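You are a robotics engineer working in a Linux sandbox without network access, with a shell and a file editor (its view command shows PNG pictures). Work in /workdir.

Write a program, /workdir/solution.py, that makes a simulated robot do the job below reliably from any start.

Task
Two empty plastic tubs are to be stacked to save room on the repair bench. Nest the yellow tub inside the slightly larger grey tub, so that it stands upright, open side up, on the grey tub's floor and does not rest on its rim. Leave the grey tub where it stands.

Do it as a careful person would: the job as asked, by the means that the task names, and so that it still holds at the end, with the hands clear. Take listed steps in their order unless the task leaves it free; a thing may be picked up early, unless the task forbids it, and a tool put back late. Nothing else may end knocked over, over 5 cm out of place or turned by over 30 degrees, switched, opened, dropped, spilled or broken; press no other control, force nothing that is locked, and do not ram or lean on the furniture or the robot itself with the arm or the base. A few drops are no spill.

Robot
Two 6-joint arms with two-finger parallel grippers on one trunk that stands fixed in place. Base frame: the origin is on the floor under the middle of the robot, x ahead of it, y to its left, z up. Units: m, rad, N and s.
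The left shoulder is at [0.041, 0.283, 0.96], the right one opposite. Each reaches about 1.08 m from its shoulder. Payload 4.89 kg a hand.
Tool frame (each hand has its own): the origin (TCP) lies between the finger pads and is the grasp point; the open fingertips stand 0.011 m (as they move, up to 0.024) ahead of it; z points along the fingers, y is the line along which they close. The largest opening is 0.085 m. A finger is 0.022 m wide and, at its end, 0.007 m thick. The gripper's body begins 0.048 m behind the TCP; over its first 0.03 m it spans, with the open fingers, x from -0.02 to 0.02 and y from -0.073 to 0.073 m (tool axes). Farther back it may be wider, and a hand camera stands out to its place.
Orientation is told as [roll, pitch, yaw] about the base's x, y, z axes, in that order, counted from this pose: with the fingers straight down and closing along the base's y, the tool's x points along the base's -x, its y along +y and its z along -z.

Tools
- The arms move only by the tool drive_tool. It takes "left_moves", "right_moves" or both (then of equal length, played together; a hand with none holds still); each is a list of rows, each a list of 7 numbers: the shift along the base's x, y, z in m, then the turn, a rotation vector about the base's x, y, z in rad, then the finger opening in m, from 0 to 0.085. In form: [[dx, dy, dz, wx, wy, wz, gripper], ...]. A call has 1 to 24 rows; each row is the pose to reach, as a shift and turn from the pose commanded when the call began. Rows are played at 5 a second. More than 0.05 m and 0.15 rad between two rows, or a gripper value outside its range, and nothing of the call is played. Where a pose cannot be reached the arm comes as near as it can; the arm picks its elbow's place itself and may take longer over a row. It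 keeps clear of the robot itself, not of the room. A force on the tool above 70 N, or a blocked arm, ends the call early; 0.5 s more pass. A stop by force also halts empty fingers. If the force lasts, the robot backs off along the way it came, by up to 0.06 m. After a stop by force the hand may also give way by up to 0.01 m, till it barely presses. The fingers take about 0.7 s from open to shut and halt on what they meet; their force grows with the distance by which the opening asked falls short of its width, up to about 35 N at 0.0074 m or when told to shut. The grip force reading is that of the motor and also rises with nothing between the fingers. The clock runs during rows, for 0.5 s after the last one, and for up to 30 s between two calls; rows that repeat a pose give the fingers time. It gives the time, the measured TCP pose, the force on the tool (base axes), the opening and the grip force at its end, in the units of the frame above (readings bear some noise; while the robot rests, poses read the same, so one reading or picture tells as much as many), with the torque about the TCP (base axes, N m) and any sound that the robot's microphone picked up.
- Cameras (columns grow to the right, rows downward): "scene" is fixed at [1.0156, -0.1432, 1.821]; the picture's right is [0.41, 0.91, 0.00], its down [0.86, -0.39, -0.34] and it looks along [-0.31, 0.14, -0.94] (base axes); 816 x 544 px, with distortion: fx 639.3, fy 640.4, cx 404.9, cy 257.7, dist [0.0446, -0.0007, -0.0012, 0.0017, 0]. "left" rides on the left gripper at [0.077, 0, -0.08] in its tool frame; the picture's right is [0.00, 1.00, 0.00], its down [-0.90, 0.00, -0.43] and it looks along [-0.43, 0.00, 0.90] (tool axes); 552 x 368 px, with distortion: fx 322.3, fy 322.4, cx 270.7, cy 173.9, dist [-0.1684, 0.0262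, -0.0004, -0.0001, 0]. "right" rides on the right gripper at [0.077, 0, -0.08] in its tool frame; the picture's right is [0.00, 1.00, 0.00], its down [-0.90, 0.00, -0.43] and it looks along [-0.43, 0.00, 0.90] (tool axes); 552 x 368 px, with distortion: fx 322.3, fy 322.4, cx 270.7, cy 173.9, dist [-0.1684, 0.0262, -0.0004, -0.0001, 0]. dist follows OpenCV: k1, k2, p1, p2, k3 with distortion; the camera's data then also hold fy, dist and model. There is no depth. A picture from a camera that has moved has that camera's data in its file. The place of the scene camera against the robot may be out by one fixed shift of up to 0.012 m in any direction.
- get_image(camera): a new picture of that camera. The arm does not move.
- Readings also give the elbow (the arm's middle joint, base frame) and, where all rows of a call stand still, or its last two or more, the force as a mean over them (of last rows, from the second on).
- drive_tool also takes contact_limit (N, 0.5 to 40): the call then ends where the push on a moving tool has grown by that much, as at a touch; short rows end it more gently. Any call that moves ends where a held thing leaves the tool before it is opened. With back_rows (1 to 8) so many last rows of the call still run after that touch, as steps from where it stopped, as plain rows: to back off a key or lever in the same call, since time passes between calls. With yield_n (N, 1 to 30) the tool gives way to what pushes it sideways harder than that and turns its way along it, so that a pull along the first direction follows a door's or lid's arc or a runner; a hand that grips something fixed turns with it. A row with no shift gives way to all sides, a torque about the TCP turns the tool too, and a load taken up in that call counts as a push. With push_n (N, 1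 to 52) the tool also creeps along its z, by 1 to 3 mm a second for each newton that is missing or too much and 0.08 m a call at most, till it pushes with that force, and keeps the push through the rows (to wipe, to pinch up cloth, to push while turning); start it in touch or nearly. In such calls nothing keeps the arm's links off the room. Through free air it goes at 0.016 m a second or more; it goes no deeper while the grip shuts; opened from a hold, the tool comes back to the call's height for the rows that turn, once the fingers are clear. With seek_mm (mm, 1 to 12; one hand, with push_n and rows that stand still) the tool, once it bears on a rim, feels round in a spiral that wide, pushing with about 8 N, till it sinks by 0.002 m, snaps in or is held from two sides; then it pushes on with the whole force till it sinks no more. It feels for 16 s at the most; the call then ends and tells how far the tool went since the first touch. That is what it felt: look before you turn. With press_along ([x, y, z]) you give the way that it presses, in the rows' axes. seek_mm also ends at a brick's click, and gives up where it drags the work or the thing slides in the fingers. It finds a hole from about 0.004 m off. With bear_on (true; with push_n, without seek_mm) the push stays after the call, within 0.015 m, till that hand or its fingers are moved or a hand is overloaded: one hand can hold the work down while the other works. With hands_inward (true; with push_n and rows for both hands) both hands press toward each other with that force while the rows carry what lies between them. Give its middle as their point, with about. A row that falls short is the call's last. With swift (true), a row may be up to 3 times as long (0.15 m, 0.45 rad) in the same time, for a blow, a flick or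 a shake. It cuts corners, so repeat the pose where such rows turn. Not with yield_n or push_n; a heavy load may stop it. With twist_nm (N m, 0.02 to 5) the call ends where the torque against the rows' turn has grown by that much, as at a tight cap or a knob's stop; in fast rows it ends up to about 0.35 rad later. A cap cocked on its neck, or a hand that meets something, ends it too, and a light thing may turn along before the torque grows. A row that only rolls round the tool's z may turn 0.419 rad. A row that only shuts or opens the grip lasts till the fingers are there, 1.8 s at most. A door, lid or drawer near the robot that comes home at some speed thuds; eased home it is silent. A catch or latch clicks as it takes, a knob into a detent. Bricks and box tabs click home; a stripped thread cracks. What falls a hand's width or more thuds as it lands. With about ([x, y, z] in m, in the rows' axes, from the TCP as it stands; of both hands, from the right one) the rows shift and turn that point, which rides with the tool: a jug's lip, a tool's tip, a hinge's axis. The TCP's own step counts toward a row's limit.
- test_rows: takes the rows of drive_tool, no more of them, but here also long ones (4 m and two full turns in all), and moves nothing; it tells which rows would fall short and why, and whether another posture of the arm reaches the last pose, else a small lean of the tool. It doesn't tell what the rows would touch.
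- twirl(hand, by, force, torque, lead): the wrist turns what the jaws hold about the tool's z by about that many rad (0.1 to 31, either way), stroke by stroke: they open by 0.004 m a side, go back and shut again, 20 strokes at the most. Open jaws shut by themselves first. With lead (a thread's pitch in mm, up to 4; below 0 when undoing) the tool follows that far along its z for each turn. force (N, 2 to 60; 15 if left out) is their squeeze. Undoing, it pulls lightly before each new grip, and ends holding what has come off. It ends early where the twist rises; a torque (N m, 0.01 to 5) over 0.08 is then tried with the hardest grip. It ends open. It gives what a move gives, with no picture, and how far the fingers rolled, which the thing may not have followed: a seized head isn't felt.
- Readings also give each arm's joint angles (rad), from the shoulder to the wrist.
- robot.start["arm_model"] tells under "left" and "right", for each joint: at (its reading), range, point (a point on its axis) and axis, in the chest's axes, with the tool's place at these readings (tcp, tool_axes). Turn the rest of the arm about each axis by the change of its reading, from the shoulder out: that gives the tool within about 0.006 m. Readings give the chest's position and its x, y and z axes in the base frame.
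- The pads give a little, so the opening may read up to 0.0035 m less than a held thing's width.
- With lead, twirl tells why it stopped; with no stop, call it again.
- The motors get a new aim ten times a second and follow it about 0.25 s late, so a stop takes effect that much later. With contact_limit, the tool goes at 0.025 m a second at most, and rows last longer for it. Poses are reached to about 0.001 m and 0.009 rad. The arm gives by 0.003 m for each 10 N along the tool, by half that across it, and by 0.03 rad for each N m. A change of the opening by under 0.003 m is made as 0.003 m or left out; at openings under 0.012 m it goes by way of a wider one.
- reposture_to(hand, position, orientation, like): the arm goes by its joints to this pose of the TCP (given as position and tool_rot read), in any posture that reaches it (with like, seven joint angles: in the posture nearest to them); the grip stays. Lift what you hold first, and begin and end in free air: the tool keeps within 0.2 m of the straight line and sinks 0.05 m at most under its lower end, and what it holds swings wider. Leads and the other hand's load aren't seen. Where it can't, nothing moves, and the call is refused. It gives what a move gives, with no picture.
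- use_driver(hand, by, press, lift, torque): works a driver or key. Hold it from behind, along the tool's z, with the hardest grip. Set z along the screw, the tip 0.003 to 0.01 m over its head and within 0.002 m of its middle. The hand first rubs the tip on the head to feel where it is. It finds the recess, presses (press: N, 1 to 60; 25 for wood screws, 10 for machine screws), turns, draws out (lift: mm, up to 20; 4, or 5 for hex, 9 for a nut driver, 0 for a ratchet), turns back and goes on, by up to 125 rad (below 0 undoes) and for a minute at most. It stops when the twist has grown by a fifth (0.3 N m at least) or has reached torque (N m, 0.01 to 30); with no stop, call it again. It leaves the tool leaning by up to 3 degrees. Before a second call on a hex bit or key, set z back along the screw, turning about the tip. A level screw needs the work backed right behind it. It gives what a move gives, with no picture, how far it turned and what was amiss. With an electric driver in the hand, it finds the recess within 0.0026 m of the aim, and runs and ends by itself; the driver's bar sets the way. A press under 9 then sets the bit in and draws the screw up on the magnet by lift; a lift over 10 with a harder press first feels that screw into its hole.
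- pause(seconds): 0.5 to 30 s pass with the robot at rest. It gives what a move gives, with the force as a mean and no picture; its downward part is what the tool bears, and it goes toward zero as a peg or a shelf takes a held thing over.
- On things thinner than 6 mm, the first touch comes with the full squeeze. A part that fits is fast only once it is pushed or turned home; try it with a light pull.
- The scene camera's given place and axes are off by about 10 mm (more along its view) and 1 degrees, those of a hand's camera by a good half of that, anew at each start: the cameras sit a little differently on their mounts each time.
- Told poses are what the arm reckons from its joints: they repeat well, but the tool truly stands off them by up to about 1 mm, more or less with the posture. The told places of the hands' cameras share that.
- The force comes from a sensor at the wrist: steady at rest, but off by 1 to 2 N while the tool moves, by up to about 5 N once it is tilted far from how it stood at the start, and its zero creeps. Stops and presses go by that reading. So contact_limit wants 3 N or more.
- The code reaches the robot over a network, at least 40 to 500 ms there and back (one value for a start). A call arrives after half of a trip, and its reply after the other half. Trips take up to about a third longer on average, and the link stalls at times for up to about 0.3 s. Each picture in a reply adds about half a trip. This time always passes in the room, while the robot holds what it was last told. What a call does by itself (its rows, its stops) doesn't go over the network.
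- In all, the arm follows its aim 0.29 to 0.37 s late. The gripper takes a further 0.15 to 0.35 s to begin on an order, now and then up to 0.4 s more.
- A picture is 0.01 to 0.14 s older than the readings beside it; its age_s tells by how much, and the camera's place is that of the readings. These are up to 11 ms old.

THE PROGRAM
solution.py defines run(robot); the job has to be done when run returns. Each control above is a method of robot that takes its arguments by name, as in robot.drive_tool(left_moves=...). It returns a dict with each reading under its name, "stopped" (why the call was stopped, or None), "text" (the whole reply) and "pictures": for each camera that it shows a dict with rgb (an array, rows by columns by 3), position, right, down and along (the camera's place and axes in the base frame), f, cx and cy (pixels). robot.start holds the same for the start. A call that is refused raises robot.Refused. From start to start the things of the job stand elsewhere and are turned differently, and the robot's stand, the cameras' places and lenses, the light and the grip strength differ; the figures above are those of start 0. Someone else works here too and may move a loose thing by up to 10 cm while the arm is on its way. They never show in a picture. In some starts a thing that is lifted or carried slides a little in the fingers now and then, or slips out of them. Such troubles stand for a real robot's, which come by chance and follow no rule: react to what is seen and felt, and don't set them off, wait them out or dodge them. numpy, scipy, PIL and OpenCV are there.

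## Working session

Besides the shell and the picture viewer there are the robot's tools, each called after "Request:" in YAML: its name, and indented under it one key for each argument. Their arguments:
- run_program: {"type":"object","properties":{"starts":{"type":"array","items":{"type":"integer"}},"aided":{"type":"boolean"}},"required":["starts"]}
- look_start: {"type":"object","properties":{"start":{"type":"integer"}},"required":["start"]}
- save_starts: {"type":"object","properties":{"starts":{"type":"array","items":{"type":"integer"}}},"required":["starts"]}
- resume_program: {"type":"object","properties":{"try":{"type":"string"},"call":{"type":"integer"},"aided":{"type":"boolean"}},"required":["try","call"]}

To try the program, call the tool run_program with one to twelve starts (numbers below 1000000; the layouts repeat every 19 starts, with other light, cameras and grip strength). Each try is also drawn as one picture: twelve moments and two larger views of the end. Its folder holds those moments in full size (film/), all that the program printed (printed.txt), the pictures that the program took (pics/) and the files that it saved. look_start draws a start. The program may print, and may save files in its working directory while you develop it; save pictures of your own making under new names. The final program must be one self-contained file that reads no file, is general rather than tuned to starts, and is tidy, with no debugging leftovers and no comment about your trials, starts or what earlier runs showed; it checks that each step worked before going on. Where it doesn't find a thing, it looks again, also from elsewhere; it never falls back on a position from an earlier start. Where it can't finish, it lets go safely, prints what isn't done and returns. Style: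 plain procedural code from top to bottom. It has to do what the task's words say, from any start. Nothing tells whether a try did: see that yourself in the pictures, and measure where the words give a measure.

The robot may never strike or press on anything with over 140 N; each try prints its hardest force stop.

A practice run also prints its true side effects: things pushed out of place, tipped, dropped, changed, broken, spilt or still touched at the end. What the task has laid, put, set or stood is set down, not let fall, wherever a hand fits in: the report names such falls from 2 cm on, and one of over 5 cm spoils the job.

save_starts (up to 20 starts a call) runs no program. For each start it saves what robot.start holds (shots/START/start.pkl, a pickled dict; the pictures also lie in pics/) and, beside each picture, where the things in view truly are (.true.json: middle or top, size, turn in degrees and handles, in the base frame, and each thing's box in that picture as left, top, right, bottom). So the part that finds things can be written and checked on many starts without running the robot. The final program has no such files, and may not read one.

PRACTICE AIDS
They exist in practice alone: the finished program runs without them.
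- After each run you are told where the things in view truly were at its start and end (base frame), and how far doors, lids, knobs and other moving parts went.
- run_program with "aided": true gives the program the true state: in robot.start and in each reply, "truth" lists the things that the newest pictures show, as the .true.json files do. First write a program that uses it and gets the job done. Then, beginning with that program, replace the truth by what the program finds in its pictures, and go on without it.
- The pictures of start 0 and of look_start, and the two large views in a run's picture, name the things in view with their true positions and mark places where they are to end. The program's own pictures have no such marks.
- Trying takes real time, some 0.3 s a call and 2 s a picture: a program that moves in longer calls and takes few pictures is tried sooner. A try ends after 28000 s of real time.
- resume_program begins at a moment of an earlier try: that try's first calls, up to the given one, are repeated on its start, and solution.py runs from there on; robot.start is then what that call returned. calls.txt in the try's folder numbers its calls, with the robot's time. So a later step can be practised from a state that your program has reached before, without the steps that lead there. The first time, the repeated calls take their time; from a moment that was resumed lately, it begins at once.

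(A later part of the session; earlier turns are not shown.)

Request:
run_program:
  starts: [18,2,13,3]
  aided: true

```text
start 18: the program ran to its end; ended at 72 s after 33 calls; force stops 0; side effects: none; picture: runs/008_start18/film.png
truly, at the start (base frame, m): frets tub middle [0.802, 0.356, 0.925], turned -154.0 degrees; scrap tape tub top [0.706, -0.12, 0.883], turned 180.0 degrees; scrap tape tub middle [0.706, -0.12, 0.92], turned 180.0 degrees
truly, at the end (base frame, m): frets tub middle [0.707, -0.12, 0.929], turned -180.0 degrees; scrap tape tub top [0.706, -0.12, 0.883], turned 180.0 degrees
truly, parts that move: valve tester test key slides from 0 (shut) to 3 (open) mm: -0 at the start, -0 to -0 on the way, -0 at the end; valve tester power switch turns from -7 (shut) to 7 (open) degrees: -7 at the start, -7 to -7 on the way, -7 at the end; valve tester heater v selector turns from 0 (shut) to 150 (open) degrees: 0 at the start, 0 to 0 on the way, 0 at the end; polish spray trigger turns from 0 (shut) to 20 (open) degrees: -0 at the start, -0 to -0 on the way, -0 at the end
[0] LOC0 y31/g32 Y [0.803 0.357 0.924] t0.0 y26.7 ERR [ 1  1 -1] 0.7 tt0 | G [ 0.709 -0.121  0.919] t0.0 y0.2 ERR [ 3 -1 -1] 0.2 tt0 | 2.3s
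[6] LOC1 y60/g7 Y [0.804 0.356 0.924] t0.0 y26.6 ERR [ 2  0 -1] 0.6 tt0 | G [0.868 0.699 0.92 ] t0.0 y90.2 ERR [162 819   0] -89.8 tt0 | 1.6s
[14] LOC2 y52/g52 Y [0.801 0.353 0.924] t0.0 y26.6 ERR [-1 -3 -1] 0.6 tt0 | G [ 0.707 -0.126  0.921] t0.0 y0.3 ERR [ 1 -6  1] 0.3 tt0 | 1.9s
   PLAN ('left', array([-0.108,  0.   ,  0.032,  0.   ,  0.   ,  1.571])) 0.0s
[27] LOC3 y44/g16 Y [0.806 0.355 0.925] t0.0 y26.6 ERR [ 4 -1  0] 0.6 tt0 | G [ 0.712 -0.123  0.92 ] t0.0 y0.6 ERR [ 6 -3  0] 0.6 tt0 | 1.4s
[38] LOC4 held y31/g16 Y [0.805 0.355 1.04 ] t1.4 y26.7 ERR [ 1 -2  2] 0.7 tt1 | G [ 0.709 -0.124  0.92 ] t0.0 y0.2 ERR [ 3 -4  0] 0.2 tt0 | 1.1s
[47] LOC5 held y35/g24 Y [ 0.711 -0.125  1.04 ] t0.7 y0.3 ERR [ 2 -4  1] 0.3 tt1 | G [ 0.709 -0.124  0.92 ] t0.0 y0.3 ERR [ 3 -4  0] 0.3 tt0 | 0.9s
   MOVE! {'left': ([0.598, -0.123, 0.939, -0.015, -0.015, 1.574], [0.5979, -0.1221, 0.961], 0.0027, [-0.1, -0.5, -1.5])} stopped in row 13 (left hand): the force on the tool changed by as muc
[69] LOC6 y60/g50 Y [ 0.708 -0.121  0.928] t0.0 y0.7 ERR [ 1 -1 -1] 0.7 tt0 | G [ 0.707 -0.121  0.92 ] t0.0 y0.4 ERR [ 1 -1  0] 0.4 ttNone | 1.3s
Done: the yellow tub stands on the grey tub's floor.

start 2: the program ran to its end; ended at 169 s after 114 calls; force stops 0; side effects: none; picture: runs/008_start2/film.png
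truly, at the start (base frame, m): frets tub middle [0.802, 0.309, 0.925], turned -73.0 degrees; scrap tape tub top [0.82, -0.223, 0.883], turned 180.0 degrees; scrap tape tub middle [0.82, -0.223, 0.92], turned 180.0 degrees; valve tester power switch middle [0.814, 0.545, 0.965], turned to -7.0 degrees (shut -7.0, open 7.0); amplifier valve middle [0.692, 0.596, 0.895], turned -88.0 degrees; valve tester test key middle [0.81, 0.62, 0.963], slid to -0.0 (shut 0.0, open 0.003); amplifier valve middle [0.691, 0.691, 0.895], turned 83.0 degrees; valve tester middle [0.87, 0.64, 0.921], turned -90.0 degrees; valve tester heater v selector middle [0.808, 0.715, 0.969], turned to 0.0 degrees (shut 0.0, open 150.0)
truly, at the end (base frame, m): frets tub middle [0.82, -0.223, 0.929], turned 180.0 degrees; scrap tape tub top [0.82, -0.223, 0.883], turned 180.0 degrees
truly, parts that move: valve tester power switch turns from -7 (shut) to 7 (open) degrees: -7 at the start, -7 to -7 on the way, -7 at the end; valve tester test key slides from 0 (shut) to 3 (open) mm: -0 at the start, -0 to -0 on the way, -0 at the end; valve tester heater v selector turns from 0 (shut) to 150 (open) degrees: 0 at the start, 0 to 0 on the way, 0 at the end; polish spray trigger turns from 0 (shut) to 20 (open) degrees: -0 at the start, -0 to -0 on the way, -0 at the end
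28, -0.0, -0.468, -1.252], [0.7112, 0.2162, 1.2805], 0.0851, [-0.1, -0.3, -0.6])} stopped in row 6 (right hand): the held thing left the tool; the comma
Looking again: the tub slipped out of the fingers.
[92] LOC11 y59/g60 Y [0.821 0.035 0.924] t0.0 y75.2 ERR [ 3 -3 -1] 0.2 tt0 | G [ 0.823 -0.226  0.92 ] t0.0 y-0.3 ERR [ 3 -3  0] -0.3 ttNone | 1.4s
   PLAN ('right', array([-0.108,  0.   ,  0.032,  0.   ,  0.   , -1.571])) 0.0s
[97] LOC12 y46/g35 Y [0.821 0.037 0.926] t0.0 y75.5 ERR [ 3 -1  1] 0.5 tt0 | G [ 0.823 -0.225  0.92 ] t0.0 y-0.2 ERR [ 3 -2  0] -0.2 tt0 | 1.5s
   MOVE! {'right': ([0.794, -0.068, 1.072, -0.0, 0.0, -0.253], [0.7937, -0.0675, 1.0699], 0.0, [0.5, 0.0, -0.9])} stopped in row 6 (right hand): the held thing left the tool; the comma
Looking again: the tub slipped out of the fingers.
[112] LOC13 y58/g57 Y [0.819 0.029 0.925] t0.0 y75.7 ERR [ 4 -2  0] -0.3 tt0 | G [ 0.823 -0.226  0.92 ] t0.0 y-0.3 ERR [ 3 -3  0] -0.3 ttNone | 1.3s
   PLAN ('right', array([-0.108,  0.   ,  0.032,  0.   ,  0.   , -1.571])) 0.0s
[117] LOC14 y46/g36 Y [0.819 0.029 0.925] t0.0 y76.0 ERR [ 4 -2  0] -0.0 tt0 | G [ 0.824 -0.226  0.92 ] t0.0 y-0.3 ERR [ 4 -3  0] -0.3 tt0 | 1.3s
   MOVE! {'right': ([0.793, -0.076, 1.072, -0.0, -0.0, -0.245], [0.7936, -0.0765, 1.0589], 0.0, [0.1, 0.4, -0.1])} stopped in row 6 (right hand): the held thing left the tool; the comma
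Looking again: the tub slipped out of the fingers.
[131] LOC15 y59/g57 Y [0.817 0.027 0.925] t0.0 y76.1 ERR [ 3 -2  0] 0.1 tt0 | G [ 0.823 -0.226  0.92 ] t0.0 y-0.4 ERR [ 3 -3  0] -0.4 ttNone | 1.4s
   PLAN ('right', array([-0.108,  0.   ,  0.032,  0.   ,  0.   , -1.571])) 0.0s
[137] LOC16 y46/g36 Y [0.817 0.027 0.926] t0.0 y75.9 ERR [ 3 -2  1] -0.1 tt0 | G [ 0.823 -0.227  0.92 ] t0.0 y-0.7 ERR [ 3 -4  0] -0.7 tt0 | 1.4s
[147] LOC17 held y39/g24 Y [0.815 0.025 1.037] t1.0 y75.7 ERR [ 2 -2  0] -0.3 tt1 | G [ 0.822 -0.226  0.921] t0.0 y-1.0 ERR [ 2 -3  1] -1.0 tt0 | 1.1s
[152] LOC18 held y33/g26 Y [ 0.824 -0.226  1.038] t2.0 y-0.8 ERR [ 2 -2 -1] 0.2 tt0 | G [ 0.821 -0.226  0.921] t0.0 y-0.5 ERR [ 1 -3  1] -0.5 tt0 | 1.0s
   MOVE! {'right': ([0.711, -0.225, 0.945, -0.011, -0.018, -1.575], [0.7108, -0.2251, 0.9634], 0.0028, [-0.3, 0.2, -1.7])} stopped in row 14 (right hand): the force on the tool changed by as mu
[169] LOC19 y60/g50 Y [ 0.822 -0.226  0.927] t0.0 y-0.5 ERR [ 2 -3 -2] -0.5 tt0 | G [ 0.821 -0.226  0.92 ] t0.0 y-0.4 ERR [ 1 -3  0] -0.4 ttNone | 1.2s
Done: the yellow tub stands on the grey tub's floor.

start 13: the program ran to its end; ended at 88 s after 52 calls; force stops 0; side effects: none; picture: runs/008_start13/film.png
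truly, at the start (base frame, m): frets tub middle [0.947, 0.139, 0.925], turned -85.0 degrees; scrap tape tub top [0.82, -0.283, 0.883], turned 180.0 degrees; scrap tape tub middle [0.82, -0.283, 0.92], turned 180.0 degrees; valve tester power switch middle [0.814, 0.495, 0.965], turned to -7.0 degrees (shut -7.0, open 7.0)
truly, at the end (base frame, m): frets tub middle [0.819, -0.283, 0.929], turned -180.0 degrees; scrap tape tub top [0.82, -0.283, 0.883], turned 180.0 degrees
truly, parts that move: valve tester power switch turns from -7 (shut) to 7 (open) degrees: -7 at the start, -7 to -7 on the way, -7 at the end; valve tester test key slides from 0 (shut) to 3 (open) mm: -0 at the start, -0 to -0 on the way, -0 at the end; valve tester heater v selector turns from 0 (shut) to 150 (open) degrees: 0 at the start, 0 to 0 on the way, 0 at the end; polish spray trigger turns from 0 (shut) to 20 (open) degrees: -0 at the start, -0 to -0 on the way, -0 at the end
[0] LOC0 y22/g26 Y [0.954 0.14  0.925] t0.0 y93.9 ERR [7 1 0] -1.1 tt0 | G [ 0.822 -0.281  0.92 ] t0.0 y-0.5 ERR [2 2 0] -0.5 tt0 | 2.1s
[5] LOC1 y58/g47 Y [0.947 0.136 0.924] t0.0 y94.5 ERR [ 0 -3 -1] -0.5 tt0 | G [ 0.816 -0.285  0.92 ] t0.0 y-0.4 ERR [-4 -2  0] -0.4 tt0 | 1.8s
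   PLAN ('left', array([ 0.   ,  0.088,  0.032, -0.   ,  0.44 , -0.   ])) 0.2s
[15] LOC2 y44/g17 Y [0.947 0.138 0.923] t0.0 y94.7 ERR [ 0 -1 -2] -0.3 tt0 | G [ 0.817 -0.285  0.92 ] t0.0 y-0.3 ERR [-3 -2  0] -0.3 tt0 | 1.4s
[25] LOC3 held y34/g17 Y [0.945 0.136 1.041] t1.5 y95.0 ERR [-2 -2  0] -0.0 tt1 | G [ 0.816 -0.286  0.92 ] t0.0 y-0.2 ERR [-4 -3  0] -0.2 tt0 | 1.1s
[29] LOC4 held y36/g25 Y [8.410e-01 1.000e-03 1.037e+00] t0.7 y89.2 ERR [ 0 -1  0] 0.2 tt0 | G [ 0.818 -0.285  0.92 ] t0.0 y-0.2 ERR [-2 -2  0] -0.2 tt0 | 1.2s
   MOVE! {'left': ([0.751, -0.0, 0.934, -0.027, 0.445, 1.567], [0.7511, -0.0005, 0.9552], 0.0033, [-0.6, 0.4, -2.3])} stopped in row 13 (left hand): the force on the tool changed by as muc
[48] LOC5 y60/g51 Y [0.841 0.    0.924] t0.0 y90.2 ERR [ 1  0 -1] 0.2 tt0 | G [ 0.819 -0.284  0.92 ] t0.0 y-0.4 ERR [-1 -1  0] -0.4 ttNone | 1.3s
   PLAN ('right', array([-0.108,  0.   ,  0.032,  0.   , -0.25 , -1.571])) 0.0s
[55] LOC6 y42/g37 Y [0.841 0.    0.925] t0.0 y89.9 ERR [1 0 0] -0.1 tt0 | G [ 0.82  -0.283  0.921] t0.0 y-0.3 ERR [0 0 1] -0.3 tt0 | 1.4s
[65] LOC7 held y36/g31 Y [ 0.843 -0.     1.039] t1.1 y89.3 ERR [2 0 1] -0.7 tt1 | G [ 0.819 -0.284  0.92 ] t0.0 y-0.3 ERR [-1 -1  0] -0.3 tt0 | 1.0s
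[70] LOC8 held y31/g19 Y [ 0.819 -0.283  1.039] t0.8 y-0.3 ERR [ 1 -1  1] -0.3 tt1 | G [ 0.821 -0.285  0.92 ] t0.0 y-0.3 ERR [ 1 -2  0] -0.3 tt0 | 1.0s
   MOVE! {'right': ([0.71, -0.283, 0.94, 0.009, -0.256, -1.572], [0.7098, -0.2826, 0.9613], 0.0033, [-0.6, -0.2, -1.5])} stopped in row 13 (right hand): the force on the tool changed by as mu
[87] LOC9 y54/g49 Y [ 0.819 -0.284  0.928] t0.0 y-0.0 ERR [ 0 -1 -1] -0.0 tt0 | G [ 0.82  -0.285  0.92 ] t0.0 y-0.2 ERR [ 0 -2  0] -0.2 ttNone | 1.0s
Done: the yellow tub stands on the grey tub's floor.

start 3: the program ran to its end; ended at 97 s after 56 calls; force stops 0; side effects: none; picture: runs/008_start3/film.png
truly, at the start (base frame, m): frets tub middle [0.912, 0.075, 0.925], turned 141.0 degrees; scrap tape tub top [0.82, -0.309, 0.883], turned 180.0 degrees; scrap tape tub middle [0.82, -0.309, 0.92], turned 180.0 degrees
truly, at the end (base frame, m): frets tub middle [0.82, -0.308, 0.929], turned 179.0 degrees; scrap tape tub top [0.82, -0.309, 0.883], turned 180.0 degrees
truly, parts that move: valve tester heater v selector turns from 0 (shut) to 150 (open) degrees: 0 at the start, 0 to 0 on the way, 0 at the end; valve tester test key slides from 0 (shut) to 3 (open) mm: -0 at the start, -0 to -0 on the way, -0 at the end; valve tester power switch turns from -7 (shut) to 7 (open) degrees: -7 at the start, -7 to -7 on the way, -7 at the end; polish spray trigger turns from 0 (shut) to 20 (open) degrees: -0 at the start, -0 to -0 on the way, -0 at the end
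[0] LOC0 y26/g33 Y [0.907 0.074 0.925] t0.0 y140.7 ERR [-5 -1  0] -0.3 tt0 | G [ 0.818 -0.312  0.922] t0.0 y-0.0 ERR [-2 -3  2] -0.0 tt0 | 2.1s
[6] LOC1 y55/g6 Y [0.912 0.073 0.926] t0.0 y140.3 ERR [ 0 -2  1] -0.7 tt0 | G [0.87  0.674 0.92 ] t0.0 y89.3 ERR [ 50 983   0] 89.3 tt0 | 1.5s
[13] LOC2 y60/g47 Y [0.914 0.077 0.924] t0.0 y140.5 ERR [ 2  2 -1] -0.5 tt0 | G [ 0.821 -0.309  0.921] t0.0 y-0.3 ERR [1 0 1] -0.3 tt0 | 2.0s
   PLAN ('left', array([0.108, 0.   , 0.032, 0.   , 0.   , 1.571])) 0.4s
[20] LOC3 y44/g24 Y [0.913 0.076 0.924] t0.0 y141.0 ERR [ 1  1 -1] -0.0 tt0 | G [ 0.82  -0.311  0.92 ] t0.0 y-0.2 ERR [ 0 -2  0] -0.2 tt0 | 1.3s
[30] LOC4 held y38/g24 Y [0.912 0.076 1.039] t1.9 y141.0 ERR [1 0 1] 0.0 tt1 | G [ 0.821 -0.311  0.92 ] t0.0 y-0.1 ERR [ 1 -2  0] -0.1 tt0 | 1.1s
[34] LOC5 held y37/g27 Y [8.39e-01 1.00e-03 1.04e+00] t0.6 y135.0 ERR [1 1 1] -0.0 tt1 | G [ 0.821 -0.31   0.92 ] t0.0 y-0.0 ERR [ 1 -1  0] -0.0 tt0 | 1.2s
   MOVE! {'left': ([0.764, 0.077, 0.934, 0.023, 0.002, -2.357], [0.7627, 0.0772, 0.9555], 0.0027, [0.5, -0.1, -1.5])} stopped in row 13 (left hand): the force on the tool changed by as muc
[49] LOC6 y58/g54 Y [ 0.84  -0.     0.924] t0.0 y135.1 ERR [ 1  0 -1] 0.1 tt0 | G [ 0.82  -0.31   0.921] t0.0 y-0.2 ERR [ 0 -1  1] -0.2 ttNone | 1.3s
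   PLAN ('right', array([ 0.108,  0.   ,  0.032, -0.   ,  0.25 ,  1.571])) 0.0s
[59] LOC7 y41/g31 Y [ 0.84  -0.001  0.925] t0.0 y135.2 ERR [ 1 -1  0] 0.2 tt0 | G [ 0.82  -0.311  0.92 ] t0.0 y-0.3 ERR [ 0 -2  0] -0.3 tt0 | 1.5s
[69] LOC8 held y31/g27 Y [ 0.842 -0.003  1.038] t0.6 y135.1 ERR [ 2 -2  0] 0.1 tt1 | G [ 0.821 -0.312  0.921] t0.0 y-0.2 ERR [ 1 -3  1] -0.2 tt0 | 1.2s
[76] LOC9 held y38/g28 Y [ 0.82  -0.315  1.038] t0.2 y179.9 ERR [ 1 -3 -1] -0.1 tt1 | G [ 0.821 -0.312  0.919] t0.0 y-0.4 ERR [ 1 -3 -1] -0.4 tt0 | 1.0s
   MOVE! {'right': ([0.711, -0.306, 0.942, 0.002, 0.251, -1.585], [0.7113, -0.3059, 0.9609], 0.0027, [-0.4, 0.3, -1.7])} stopped in row 14 (right hand): the force on the tool changed by as mu
[96] LOC10 y57/g54 Y [ 0.821 -0.31   0.928] t0.0 y178.9 ERR [ 1 -2 -1] -0.1 tt0 | G [ 0.821 -0.31   0.92 ] t0.0 y-0.1 ERR [ 1 -1  0] -0.1 ttNone | 1.1s
Done: the yellow tub stands on the grey tub's floor.
```

```bash
cd /workdir && head -28 runs/008_start2/printed.txt | cut -c1-210
```

```text
[0] LOC0 y29/g26 Y [0.814 0.314 0.921] t0.0 y107.8 ERR [12  5 -4] 0.8 tt0 | G [ 0.833 -0.218  0.92 ] t0.0 y0.1 ERR [13  5  0] 0.1 tt0 | 2.0s
[6] LOC1 y45/g4 Y [0.812 0.302 0.923] t0.0 y107.0 ERR [10 -7 -2] -0.0 tt0 | G [ 0.416 -0.17   0.921] t0.0 y0.1 ERR [-404   53    1] 0.1 ttNone | 1.0s
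[10] LOC2 y52/g53 Y [0.812 0.302 0.925] t0.0 y107.2 ERR [10 -7  0] 0.2 tt0 | G [ 0.829 -0.23   0.921] t0.0 y-0.2 ERR [ 9 -7  1] -0.2 tt0 | 2.0s
   PLAN ('left', array([0.   , 0.088, 0.032, 0.   , 0.   , 3.142])) 0.5s
[15] LOC3 y38/g15 Y [0.808 0.303 0.924] t0.0 y106.7 ERR [ 6 -6 -1] -0.3 tt0 | G [ 0.825 -0.227  0.92 ] t0.0 y-0.4 ERR [ 5 -4  0] -0.4 tt0 | 1.4s
[24] LOC4 held y28/g16 Y [0.811 0.305 1.04 ] t1.6 y105.9 ERR [ 5 -4  1] -1.1 tt1 | G [ 0.826 -0.228  0.92 ] t0.0 y-0.5 ERR [ 6 -5  0] -0.5 tt0 | 1.2s
[29] LOC5 held y26/g33 Y [0.811 0.059 1.037] t1.2 y90.5 ERR [ 5 -6 -1] -0.5 tt0 | G [ 0.825 -0.229  0.92 ] t0.0 y-0.3 ERR [ 5 -6  0] -0.3 tt0 | 1.2s
   MOVE! {'left': ([0.717, 0.059, 0.938, 0.01, 0.02, -1.567], [0.7164, 0.0587, 0.9571], 0.0028, [-0.2, 0.3, -1.7])} stopped in row 13 (left hand): the force on the tool changed by as muc
[42] LOC6 y58/g55 Y [0.812 0.06  0.923] t0.0 y90.1 ERR [ 7 -6 -2] 0.1 tt0 | G [ 0.826 -0.23   0.92 ] t0.0 y-0.3 ERR [ 6 -7  0] -0.3 ttNone | 1.4s
   PLAN ('right', array([-0.108,  0.   ,  0.032,  0.   ,  0.25 ,  1.571])) 0.0s
[50] LOC7 y46/g32 Y [0.808 0.064 0.926] t0.0 y90.0 ERR [ 3 -2  1] 0.0 tt0 | G [ 0.823 -0.226  0.92 ] t0.0 y-0.3 ERR [ 3 -3  0] -0.3 tt0 | 1.4s
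   MOVE! {'right': ([0.808, -0.045, 1.072, -0.0, 0.25, -3.141], [0.8083, -0.0448, 1.0538], 0.0, [0.2, -1.9, -1.0])} stopped in row 6 (right hand): the held thing left the tool; the comma
Looking again: the tub slipped out of the fingers.
[66] LOC8 y60/g57 Y [0.81  0.061 0.924] t0.0 y89.3 ERR [ 4 -2 -1] -0.7 tt0 | G [ 0.823 -0.227  0.92 ] t0.0 y-0.2 ERR [ 3 -4  0] -0.2 ttNone | 1.4s
   PLAN ('right', array([-0.108,  0.   ,  0.032,  0.   ,  0.25 ,  1.571])) 0.0s
[73] LOC9 y47/g34 Y [0.809 0.062 0.926] t0.0 y89.5 ERR [ 3 -1  1] -0.5 tt0 | G [ 0.823 -0.226  0.92 ] t0.0 y0.1 ERR [ 3 -3  0] 0.1 tt0 | 1.6s
[82] LOC10 held y38/g28 Y [0.807 0.06  1.039] t1.2 y89.0 ERR [ 1 -1  2] -0.0 tt1 | G [ 0.822 -0.225  0.921] t0.0 y-0.4 ERR [ 2 -2  1] -0.4 tt0 | 1.0s
   MOVE! {'right': ([0.714, -0.227, 1.071, -0.017, 0.247, 1.565], [0.774, -0.1113, 1.0714], 0.0, [0.2, -1.5, -0.9]), 'left': ([0.718, 0.088, 1.28, -0.0, -0.468, -1.252], [0.7112, 0.2162, 1.2805], 0.0851, [-0.1,
Looking again: the tub slipped out of the fingers.
[92] LOC11 y59/g60 Y [0.821 0.035 0.924] t0.0 y75.2 ERR [ 3 -3 -1] 0.2 tt0 | G [ 0.823 -0.226  0.92 ] t0.0 y-0.3 ERR [ 3 -3  0] -0.3 ttNone | 1.4s
   PLAN ('right', array([-0.108,  0.   ,  0.032,  0.   ,  0.   , -1.571])) 0.0s
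[97] LOC12 y46/g35 Y [0.821 0.037 0.926] t0.0 y75.5 ERR [ 3 -1  1] 0.5 tt0 | G [ 0.823 -0.225  0.92 ] t0.0 y-0.2 ERR [ 3 -2  0] -0.2 tt0 | 1.5s
   MOVE! {'right': ([0.794, -0.068, 1.072, -0.0, 0.0, -0.253], [0.7937, -0.0675, 1.0699], 0.0, [0.5, 0.0, -0.9])} stopped in row 6 (right hand): the held thing left the tool; the comma
Looking again: the tub slipped out of the fingers.
[112] LOC13 y58/g57 Y [0.819 0.029 0.925] t0.0 y75.7 ERR [ 4 -2  0] -0.3 tt0 | G [ 0.823 -0.226  0.92 ] t0.0 y-0.3 ERR [ 3 -3  0] -0.3 ttNone | 1.3s
   PLAN ('right', array([-0.108,  0.   ,  0.032,  0.   ,  0.   , -1.571])) 0.0s
[117] LOC14 y46/g36 Y [0.819 0.029 0.925] t0.0 y76.0 ERR [ 4 -2  0] -0.0 tt0 | G [ 0.824 -0.226  0.92 ] t0.0 y-0.3 ERR [ 4 -3  0] -0.3 tt0 | 1.3s
   MOVE! {'right': ([0.793, -0.076, 1.072, -0.0, -0.0, -0.245], [0.7936, -0.0765, 1.0589], 0.0, [0.1, 0.4, -0.1])} stopped in row 6 (right hand): the held thing left the tool; the comma
```

View /workdir/runs/008_start2/film.png

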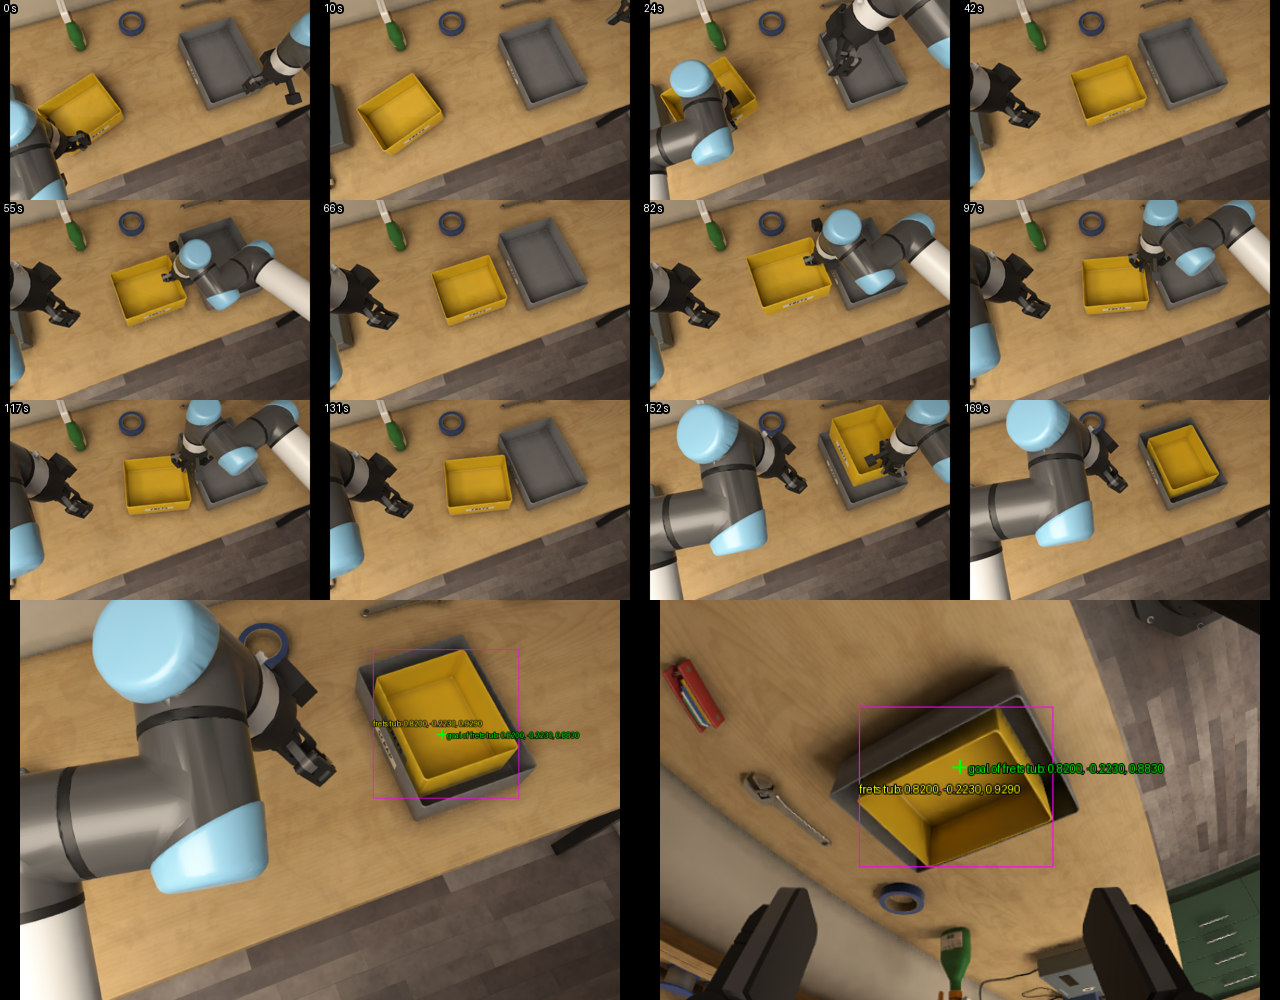

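```bash
cd /workdir/dev && awk 'length>118{print FILENAME":"FNR": "length}' main.py; python -m pyflakes main.py 2>&1 | head; sed -n 112,420p main.py
```

```text
main.py:247: 120
main.py:286: 119
main.py:324: 125
main.py:468: 120
main.py:610: 130
main.py:668: 122
python3.13: No module named pyflakes

def beyond(tub, frame, points):
    """How far points lie outside the tub's walls; negative inside."""
    local = (points - frame[:3, 3]) @ frame[:3, :2]
    return (np.abs(local) - SIZE[tub][:2] / 2).max(axis=-1)


def is_nested(yellow, grey):
    distance, angle = apart(yellow, stood("yellow", yellow))
    return distance < 0.015 and angle < 0.08 and beyond("grey", grey, placed(yellow, corners("yellow"))).max() < 0.006


# ---------------------------------------------------------------- pictures

def rays(view, pixels):
    """Pixels as undistorted directions (right, down) for each unit along the camera's axis."""
    if not len(pixels):
        return np.zeros((0, 2))
    return cv2.undistortPointsIter(np.float64(pixels).reshape(-1, 1, 2), view["lens"], view["dist"],
                                   None, None, (cv2.TERM_CRITERIA_COUNT, 30, 0)).reshape(-1, 2)


def make_view(picture):
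    """Sort a picture's pixels into yellow, grey and wood, and trace the borders between them."""
    rgb = np.float32(picture["rgb"])
    red, green, blue = cv2.split(cv2.GaussianBlur(rgb, (0, 0), 0.8))
    light = red + green + blue + 15
    warmth, redness = (green - blue) / light, (red - green) / light
    yellowness = warmth - 0.7 * redness
    wood = (yellowness < 0.09) & (warmth > 0.078) & (redness > 0.03)
    masks = {"yellow": (yellowness > 0.105) & (redness > 0.03) & (red - blue > 40), "grey": warmth < 0.078,
             "wood": wood & (light > 100), "lit wood": wood & (light > 220)}
    view = {"eye": np.array(picture["position"]),
            "axes": np.array([picture["right"], picture["down"], picture["along"]]),
            "lens": np.array([[picture["f"], 0, picture["cx"]],
                              [0, picture.get("fy", picture["f"]), picture["cy"]], [0, 0, 1]]),
            "dist": np.array(picture.get("dist", np.zeros(5)), float),
            "shade": np.log(rgb + 25), "border": {}, "area": {}}
    speck = np.ones((3, 3), np.uint8)
    for name, mask in masks.items():
        view[name] = cv2.morphologyEx(np.uint8(mask), cv2.MORPH_OPEN, speck)
        view["area"][name] = rays(view, 6 * np.argwhere(view[name][::6, ::6])[:, ::-1])
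    slope = np.hypot(*np.gradient(np.log(cv2.GaussianBlur(light, (0, 0), 1.0))))
    view["marks"] = (slope > 0.12) & (cv2.dilate(view["yellow"], speck, iterations=6) == 0)
    for tub, beside in (("yellow", 1 - view["yellow"]), ("grey", view["wood"])):
        lines = cv2.findContours(view[tub], cv2.RETR_LIST, cv2.CHAIN_APPROX_NONE)[0]
        pixels = np.vstack([line[::3, 0] for line in lines if len(line) > 60] + [np.zeros((0, 2), int)])
        view["border"][tub] = rays(view, pixels[cv2.dilate(beside, speck)[pixels[:, 1], pixels[:, 0]] > 0])
    return view


def look(robot):
    return [make_view(robot.get_image(camera=camera)["pictures"][camera]) for camera in CAMERAS]


def remounted(views, errors):
    """The views with each camera shifted and turned by its mounting error, told in its own axes."""
    return [{**view, "eye": view["eye"] + error[:3] @ view["axes"],
             "axes": Rotation.from_rotvec(-error[3:]).as_matrix() @ view["axes"]}
            for view, error in zip(views, errors.reshape(-1, 6))]


def sighted(view, points):
    """The directions (right, down) in which the camera sees the points."""
    local = (points - view["eye"]) @ view["axes"].T
    return local[..., :2] / np.maximum(local[..., 2:], 0.02)


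def sample(view, name, points):
    """An image's values where a table of points shows in it; NaN for those out of view."""
    x, y = np.moveaxis(np.clip(sighted(view, points), -2, 2), -1, 0)
    k1, k2, p1, p2, k3 = view["dist"]
    r2 = x * x + y * y
    bend = 1 + r2 * (k1 + r2 * (k2 + r2 * k3)) + 2 * (p1 * y + p2 * x)
    pixels = np.dstack([x * bend + p2 * r2, y * bend + p1 * r2, np.ones_like(x)]) @ view["lens"][:2].T
    return cv2.remap(np.float32(view[name]), np.float32(pixels), None, cv2.INTER_LINEAR, borderValue=(np.nan,) * 3)


def outside(view, points, directions):
    """How far (m) the directions pass outside the outline of the points; negative inside."""
    sides = ConvexHull(sighted(view, points), qhull_options="QJ").equations
    return (directions @ sides[:, :2].T + sides[:, 2]).max(axis=1) * np.linalg.norm(points.mean(axis=0) - view["eye"])


def grid_at(height):
    return np.dstack([GRID, np.full(GRID.shape[:2], height)])


def shows(views, colours, points):
    """Which of a table of points show one of these colours in any of the views."""
    return np.any([sample(view, colour, points) > 0.5 for view in views for colour in colours], axis=0)


def clutter_map(views, yellow, grey):
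    """The cells that are neither bare bench nor taken by one of the two tubs."""
    points = grid_at(BENCH)
    free = shows(views, ["wood"], points) | (beyond("yellow", yellow, points) < 0.03)
    return ~(free | (beyond("grey", grey, points) < 0.03))


# ---------------------------------------------------------------- finding the tubs

def guesses(views, tub, own, around, count):
    """Rough frames at which a standing tub best covers its own colours, with the others around it."""
    cells = grid_at(BENCH + SIZE[tub][2])
    votes = np.float32(np.where(shows(views, around, cells), -1, shows(views, own, cells)))
    steps = np.arange(-48, 49) * CELL
    offsets = lattice(steps, steps, [0]).reshape(len(steps), len(steps), 3)
    yaws = np.arange(24) * np.pi / 24
    scores = []
    for yaw in yaws:
        distance = beyond(tub, standing(tub, 0, 0, yaw), offsets)
        inside, ring = np.float32(distance < 0), np.float32((distance > 0.01) & (distance < 0.04))
        template = inside / inside.sum() - 0.7 * ring / ring.sum()
        scores.append(cv2.filter2D(votes, -1, template, borderType=cv2.BORDER_CONSTANT))
    best, turn = np.max(scores, axis=0), np.argmax(scores, axis=0)
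    found = []
    for _ in range(count):
        cell = np.unravel_index(best.argmax(), best.shape)
        found.append(standing(tub, *GRID[cell], yaws[turn[cell]]))
        best[np.linalg.norm(GRID - GRID[cell], axis=-1) < 0.15] = -np.inf
    return found


def fit_outline(views, mounts, tub, frame, slack):
    """Move a rough frame and the cameras, within their slack, till the tub's outline lies on its
    colour borders. Gives the frame and the cameras' mounting errors."""
    mount_slack = np.linalg.cholesky(mounts["doubt"])

    def unpack(steps):
        return frame @ matrix(steps[:6] * slack), mounts["errors"] + mount_slack @ steps[6:]

    def residuals(steps, width):
        moved, errors = unpack(steps)
        points = placed(moved, corners(tub))
        miss = np.concatenate([outside(view, points, view["border"][tub]) for view in remounted(views, errors)]) / width
        return np.r_[0.7 * miss / np.hypot(1, miss), steps]

    steps = np.zeros(6 + len(mount_slack))
    for width in (0.02, 0.007):
        steps = least_squares(residuals, steps, args=(width,), max_nfev=10, ftol=1e-3).x
    return unpack(steps)


def rim_lines(view, tub, frames):
    """For each stretch of the rim, how clear a line (0 to 1) runs beside it at each of the OFFSETS."""
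    points, sides = rim(tub, frames[tub], 50)
    across = np.cross(points - view["eye"], sides)
    across /= np.linalg.norm(across, axis=1, keepdims=True)
    strips = points[:, None] + OFFSETS[:, None] * across[:, None]
    profiles = sample(view, "shade", strips).reshape(20, 10, -1, 3).mean(axis=1)
    slope = np.nan_to_num(np.linalg.norm(gaussian_filter1d(profiles, 1.5, axis=1, order=1), axis=-1))
    lines = slope ** 2 / (slope ** 2 + 0.008 ** 2 + (0.3 * slope.max(axis=1, keepdims=True)) ** 2)
    lines[slope < maximum_filter1d(slope, 7, axis=1)] = 0
    colour = maximum_filter1d(sample(view, tub, strips[5::10]) > 0.5, 5, axis=1)
    far = (across @ frames[tub][:3, 2] > 0)[5::10, None]
    # Beyond a far rim the tub's colour ends; a line with more of it behind is less likely the rim.
    inner = far & np.roll(colour, -8, axis=1) & np.roll(colour, -14, axis=1)
    lines[inner] *= 0.3 if tub == "yellow" else 0.6
    if tub == "yellow":
        lines *= maximum_filter1d(colour, 9, axis=1)
    elif "yellow" in frames:
        sight = placed(np.linalg.inv(frames["yellow"]), np.linspace(strips[5::10], view["eye"], 60)[1:30])
        hidden = np.all(np.abs(sight) < SIZE["yellow"] / 2 + 0.004, axis=-1).any(axis=0)
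        lines[hidden] = 0
    return lines


def rim_shifts(views, frames, new_views, new_frames):
    """How far across itself each stretch of each rim seems to shift as cameras and tubs change."""
    shifts = []
    for tub, (view, new_view) in itertools.product(frames, zip(views, new_views)):
        middles, sides = rim(tub, frames[tub], 5)
        across = np.cross(middles - view["eye"], sides)
        seeming = (rim(tub, new_frames[tub], 5)[0] - new_view["eye"]) @ new_view["axes"].T @ view["axes"] + view["eye"]
        shifts.append(np.sum((seeming - middles) * across, axis=1) / np.linalg.norm(across, axis=1))
    return np.concatenate(shifts)


def settle(lines, effect, expected, trust, change, width):
    """Draw the stretches onto the lines near them, against the trust in the expected change.
    Gives the score, the change, the trust in it, and which stretches lie on a line."""
    stretch, place = np.nonzero(lines > 0.2)
    effect = effect[stretch]
    for width in np.geomspace(width, 0.0015, 10):
        miss = OFFSETS[place] - effect @ change
        pull = lines[stretch, place] * np.exp(-0.5 * (miss / width) ** 2)
        total = np.bincount(stretch, pull, len(lines)) + 0.1
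        weighted = effect.T * 0.3 * pull / total[stretch] / width ** 2
        new_trust = trust + weighted @ effect
        change = change + np.linalg.solve(new_trust, weighted @ miss - trust @ (change - expected))
    score = np.log(np.minimum(total, 1)).sum() - (change - expected) @ trust @ (change - expected)
    return score, change, new_trust, total > 0.4


def fit_rims(views, mounts, rough, errors):
    """Fit the rims of the tubs, each given as a rough frame and its slack, to the lines in the
    pictures. What is known of the cameras' mounting errors is improved along with them."""
    count = 6 * len(rough)
    expected = np.r_[np.zeros(count), mounts["errors"]]
    trust = block_diag(*[np.diag(slack ** -2) for _, slack in rough.values()], np.linalg.inv(mounts["doubt"]))
    spread = np.r_[np.minimum(np.diag(trust)[:count] ** -0.5, 0.006), np.diag(mounts["doubt"]) ** 0.5]
    scatter = np.random.default_rng(0).normal(size=(40, len(spread))) * np.linspace(0, 1.5, 40)[:, None] * spread

    def unpack(values):
        frames = {tub: rough[tub][0] @ matrix(pose) for tub, pose in zip(rough, values.reshape(-1, 6))}
        return remounted(views, values[count:]), frames

    values = np.r_[np.zeros(count), errors]
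    for width, starts in ((0.005, scatter), (0.003, scatter[:1])):
        seen, frames = unpack(values)
        lines = np.vstack([rim_lines(view, tub, frames) for tub in frames for view in seen])
        effect = np.array([rim_shifts(seen, frames, *unpack(values + 1e-4 * unit)) / 1e-4 for unit in np.eye(len(values))]).T
        results = [settle(lines, effect, expected - values, trust, start, width) for start in starts]
        _, change, new_trust, on_line = max(results, key=lambda result: result[0])
        values = values + change
    seen, frames = unpack(values)
    doubt = np.linalg.inv(new_trust)[count:, count:] + np.diag((0.15 * MOUNT_SLACK) ** 2)
    return {"views": seen, "frames": frames, "mounts": {"errors": values[count:], "doubt": doubt},
            "support": dict(zip(frames, on_line.reshape(len(frames), -1).sum(axis=1)))}


def against(views, tub, frame):
    """The share of the pixels in and around the tub whose colour speaks against this frame."""
    wrong, right = 0, 1
    whole = placed(frame, corners(tub))
    mouth = whole[corners(tub)[:, 2] > 0]
    for view in views:
        wrong += np.sum(outside(view, mouth, view["area"]["lit wood"]) < -0.004)
        distance = outside(view, whole, view["area"]["yellow"])
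        right += np.sum(distance < 0)
        if tub == "yellow":
            wrong += np.sum((distance > 0.004) & (distance < 0.15))
        else:
            right += np.sum(outside(view, whole, view["area"]["grey"]) < 0)
    return wrong / (wrong + right)


def likeness(views, frame):
    """1 for a plain tub with bench on opposite sides; less for a box with controls or for the floor."""
    patch = placed(frame, lattice(np.linspace(-0.1, 0.1, 41), np.linspace(-0.07, 0.07, 29), [SIZE["grey"][2] / 2]))
    marks = [sample(view, "marks", patch[None]) for view in views]
    marked = min([np.nanmean(values) for values in marks if np.isnan(values).mean() < 0.4] + [0.1])
    rings = placed(frame, rim("grey", np.eye(4), 10)[0] * [[[1.2, 1.25, -1]], [[1.2, 1.25, 1]]])
    bench = shows(views, ["wood", "yellow"], rings).any(axis=0)
    flanked = np.mean(bench & np.roll(bench, len(bench) // 2))
    return min(0.2 + 3 * flanked, 1) / (1 + marked / 0.03)


def best_fit(views, mounts, tub, starts, slack, beside, weigh=None):
    """Fit the tub from each start, along with any tub beside it; give the fit best borne out, or None."""
    fits = []
    for frame, errors in starts:
        fit = fit_rims(views, mounts, {**beside, tub: (frame, slack)}, errors)
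        fit["slack"], fit["against"] = slack, against(fit["views"], tub, fit["frames"][tub])
        if fit["support"][tub] >= 14 and fit["against"] < 0.09:
            fit["score"] = fit["support"][tub] * (1 - 5 * fit["against"])
            if weigh:
                fit["score"] *= weigh(fit["views"], fit["frames"][tub])
            fits.append(fit)
    return max(fits, key=lambda fit: fit["score"], default=None)


def find_yellow(views, mounts, last, held):
    """Fit the yellow tub as it is held, or else as standing; if that fits badly, at any lean."""
    guess = guesses(remounted(views, mounts["errors"]), "yellow", ["yellow"], ["wood"], 1)[0]
    if held:
        starts = [(last, mounts["errors"]), fit_outline(views, mounts, "yellow", last, LOOSE)]
    else:
        frames = [guess, turned(guess, np.pi / 2)] + ([] if last is None else [stood("yellow", last)])
        starts = [fit_outline(views, mounts, "yellow", frame, STANDING) for frame in frames]
    fit = best_fit(views, mounts, "yellow", starts, HELD if held else STANDING, {})
    if fit and fit["against"] < 0.02:
        return fit
    leans = ((0, 0), (0.4, 0), (-0.4, 0), (0, 0.4), (0, -0.4))
    starts = [fit_outline(views, mounts, "yellow", guess @ matrix([0, 0, 0.05, *lean, yaw]), LOOSE)
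              for lean, yaw in itertools.product(leans, np.arange(4) * np.pi / 4)]
    leaning = best_fit(views, mounts, "yellow", starts, LOOSE, {})
    return leaning if leaning and (not fit or leaning["score"] > 1.15 * fit["score"]) else fit


def find_grey(views, mounts, last, yellow_fit, hands_clear):
    """Fit the grey tub, together with the yellow one: near where it last stood, if that is known."""
    known = yellow_fit["mounts"] if yellow_fit else mounts
    beside = {"yellow": (yellow_fit["frames"]["yellow"], yellow_fit["slack"])} if yellow_fit else {}
    seen = remounted(views, known["errors"])
    frames = (guesses(seen, "grey", ["grey"], ["wood", "yellow"], 3)
              + guesses(seen, "grey", ["grey", "yellow"], ["wood"], 2))
    if last is not None:
        frames = [last] + [frame for frame in frames if apart(frame, last)[0] < 0.15]
    frames += [fit_outline(views, known, "grey", frame, STANDING)[0] for frame in frames]
    starts = [(stood("grey", frame), known["errors"]) for frame in frames]
    return best_fit(views, mounts, "grey", starts, STANDING, beside, likeness if hands_clear else None)


def locate(views, state, held=False, hands_clear=False):
    """Bring the tubs' frames in the state up to date. Gives a score for each tub that was found."""
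    last = state["yellow"]
    fits = {"yellow": find_yellow(views, state["mounts"], last, held)}
    fits["grey"] = find_grey(views, state["mounts"], state["grey"], fits["yellow"], hands_clear)
    fit = fits["grey"] or fits["yellow"]
    if fit:
        state.update(fit["frames"], mounts=fit["mounts"])
    if last is not None and state["yellow"][:3, 0] @ last[:3, 0] < 0:
        state["yellow"] = turned(state["yellow"], np.pi)
    return {tub: fit["score"] for tub, fit in fits.items() if fit}


# ---------------------------------------------------------------- planning
```

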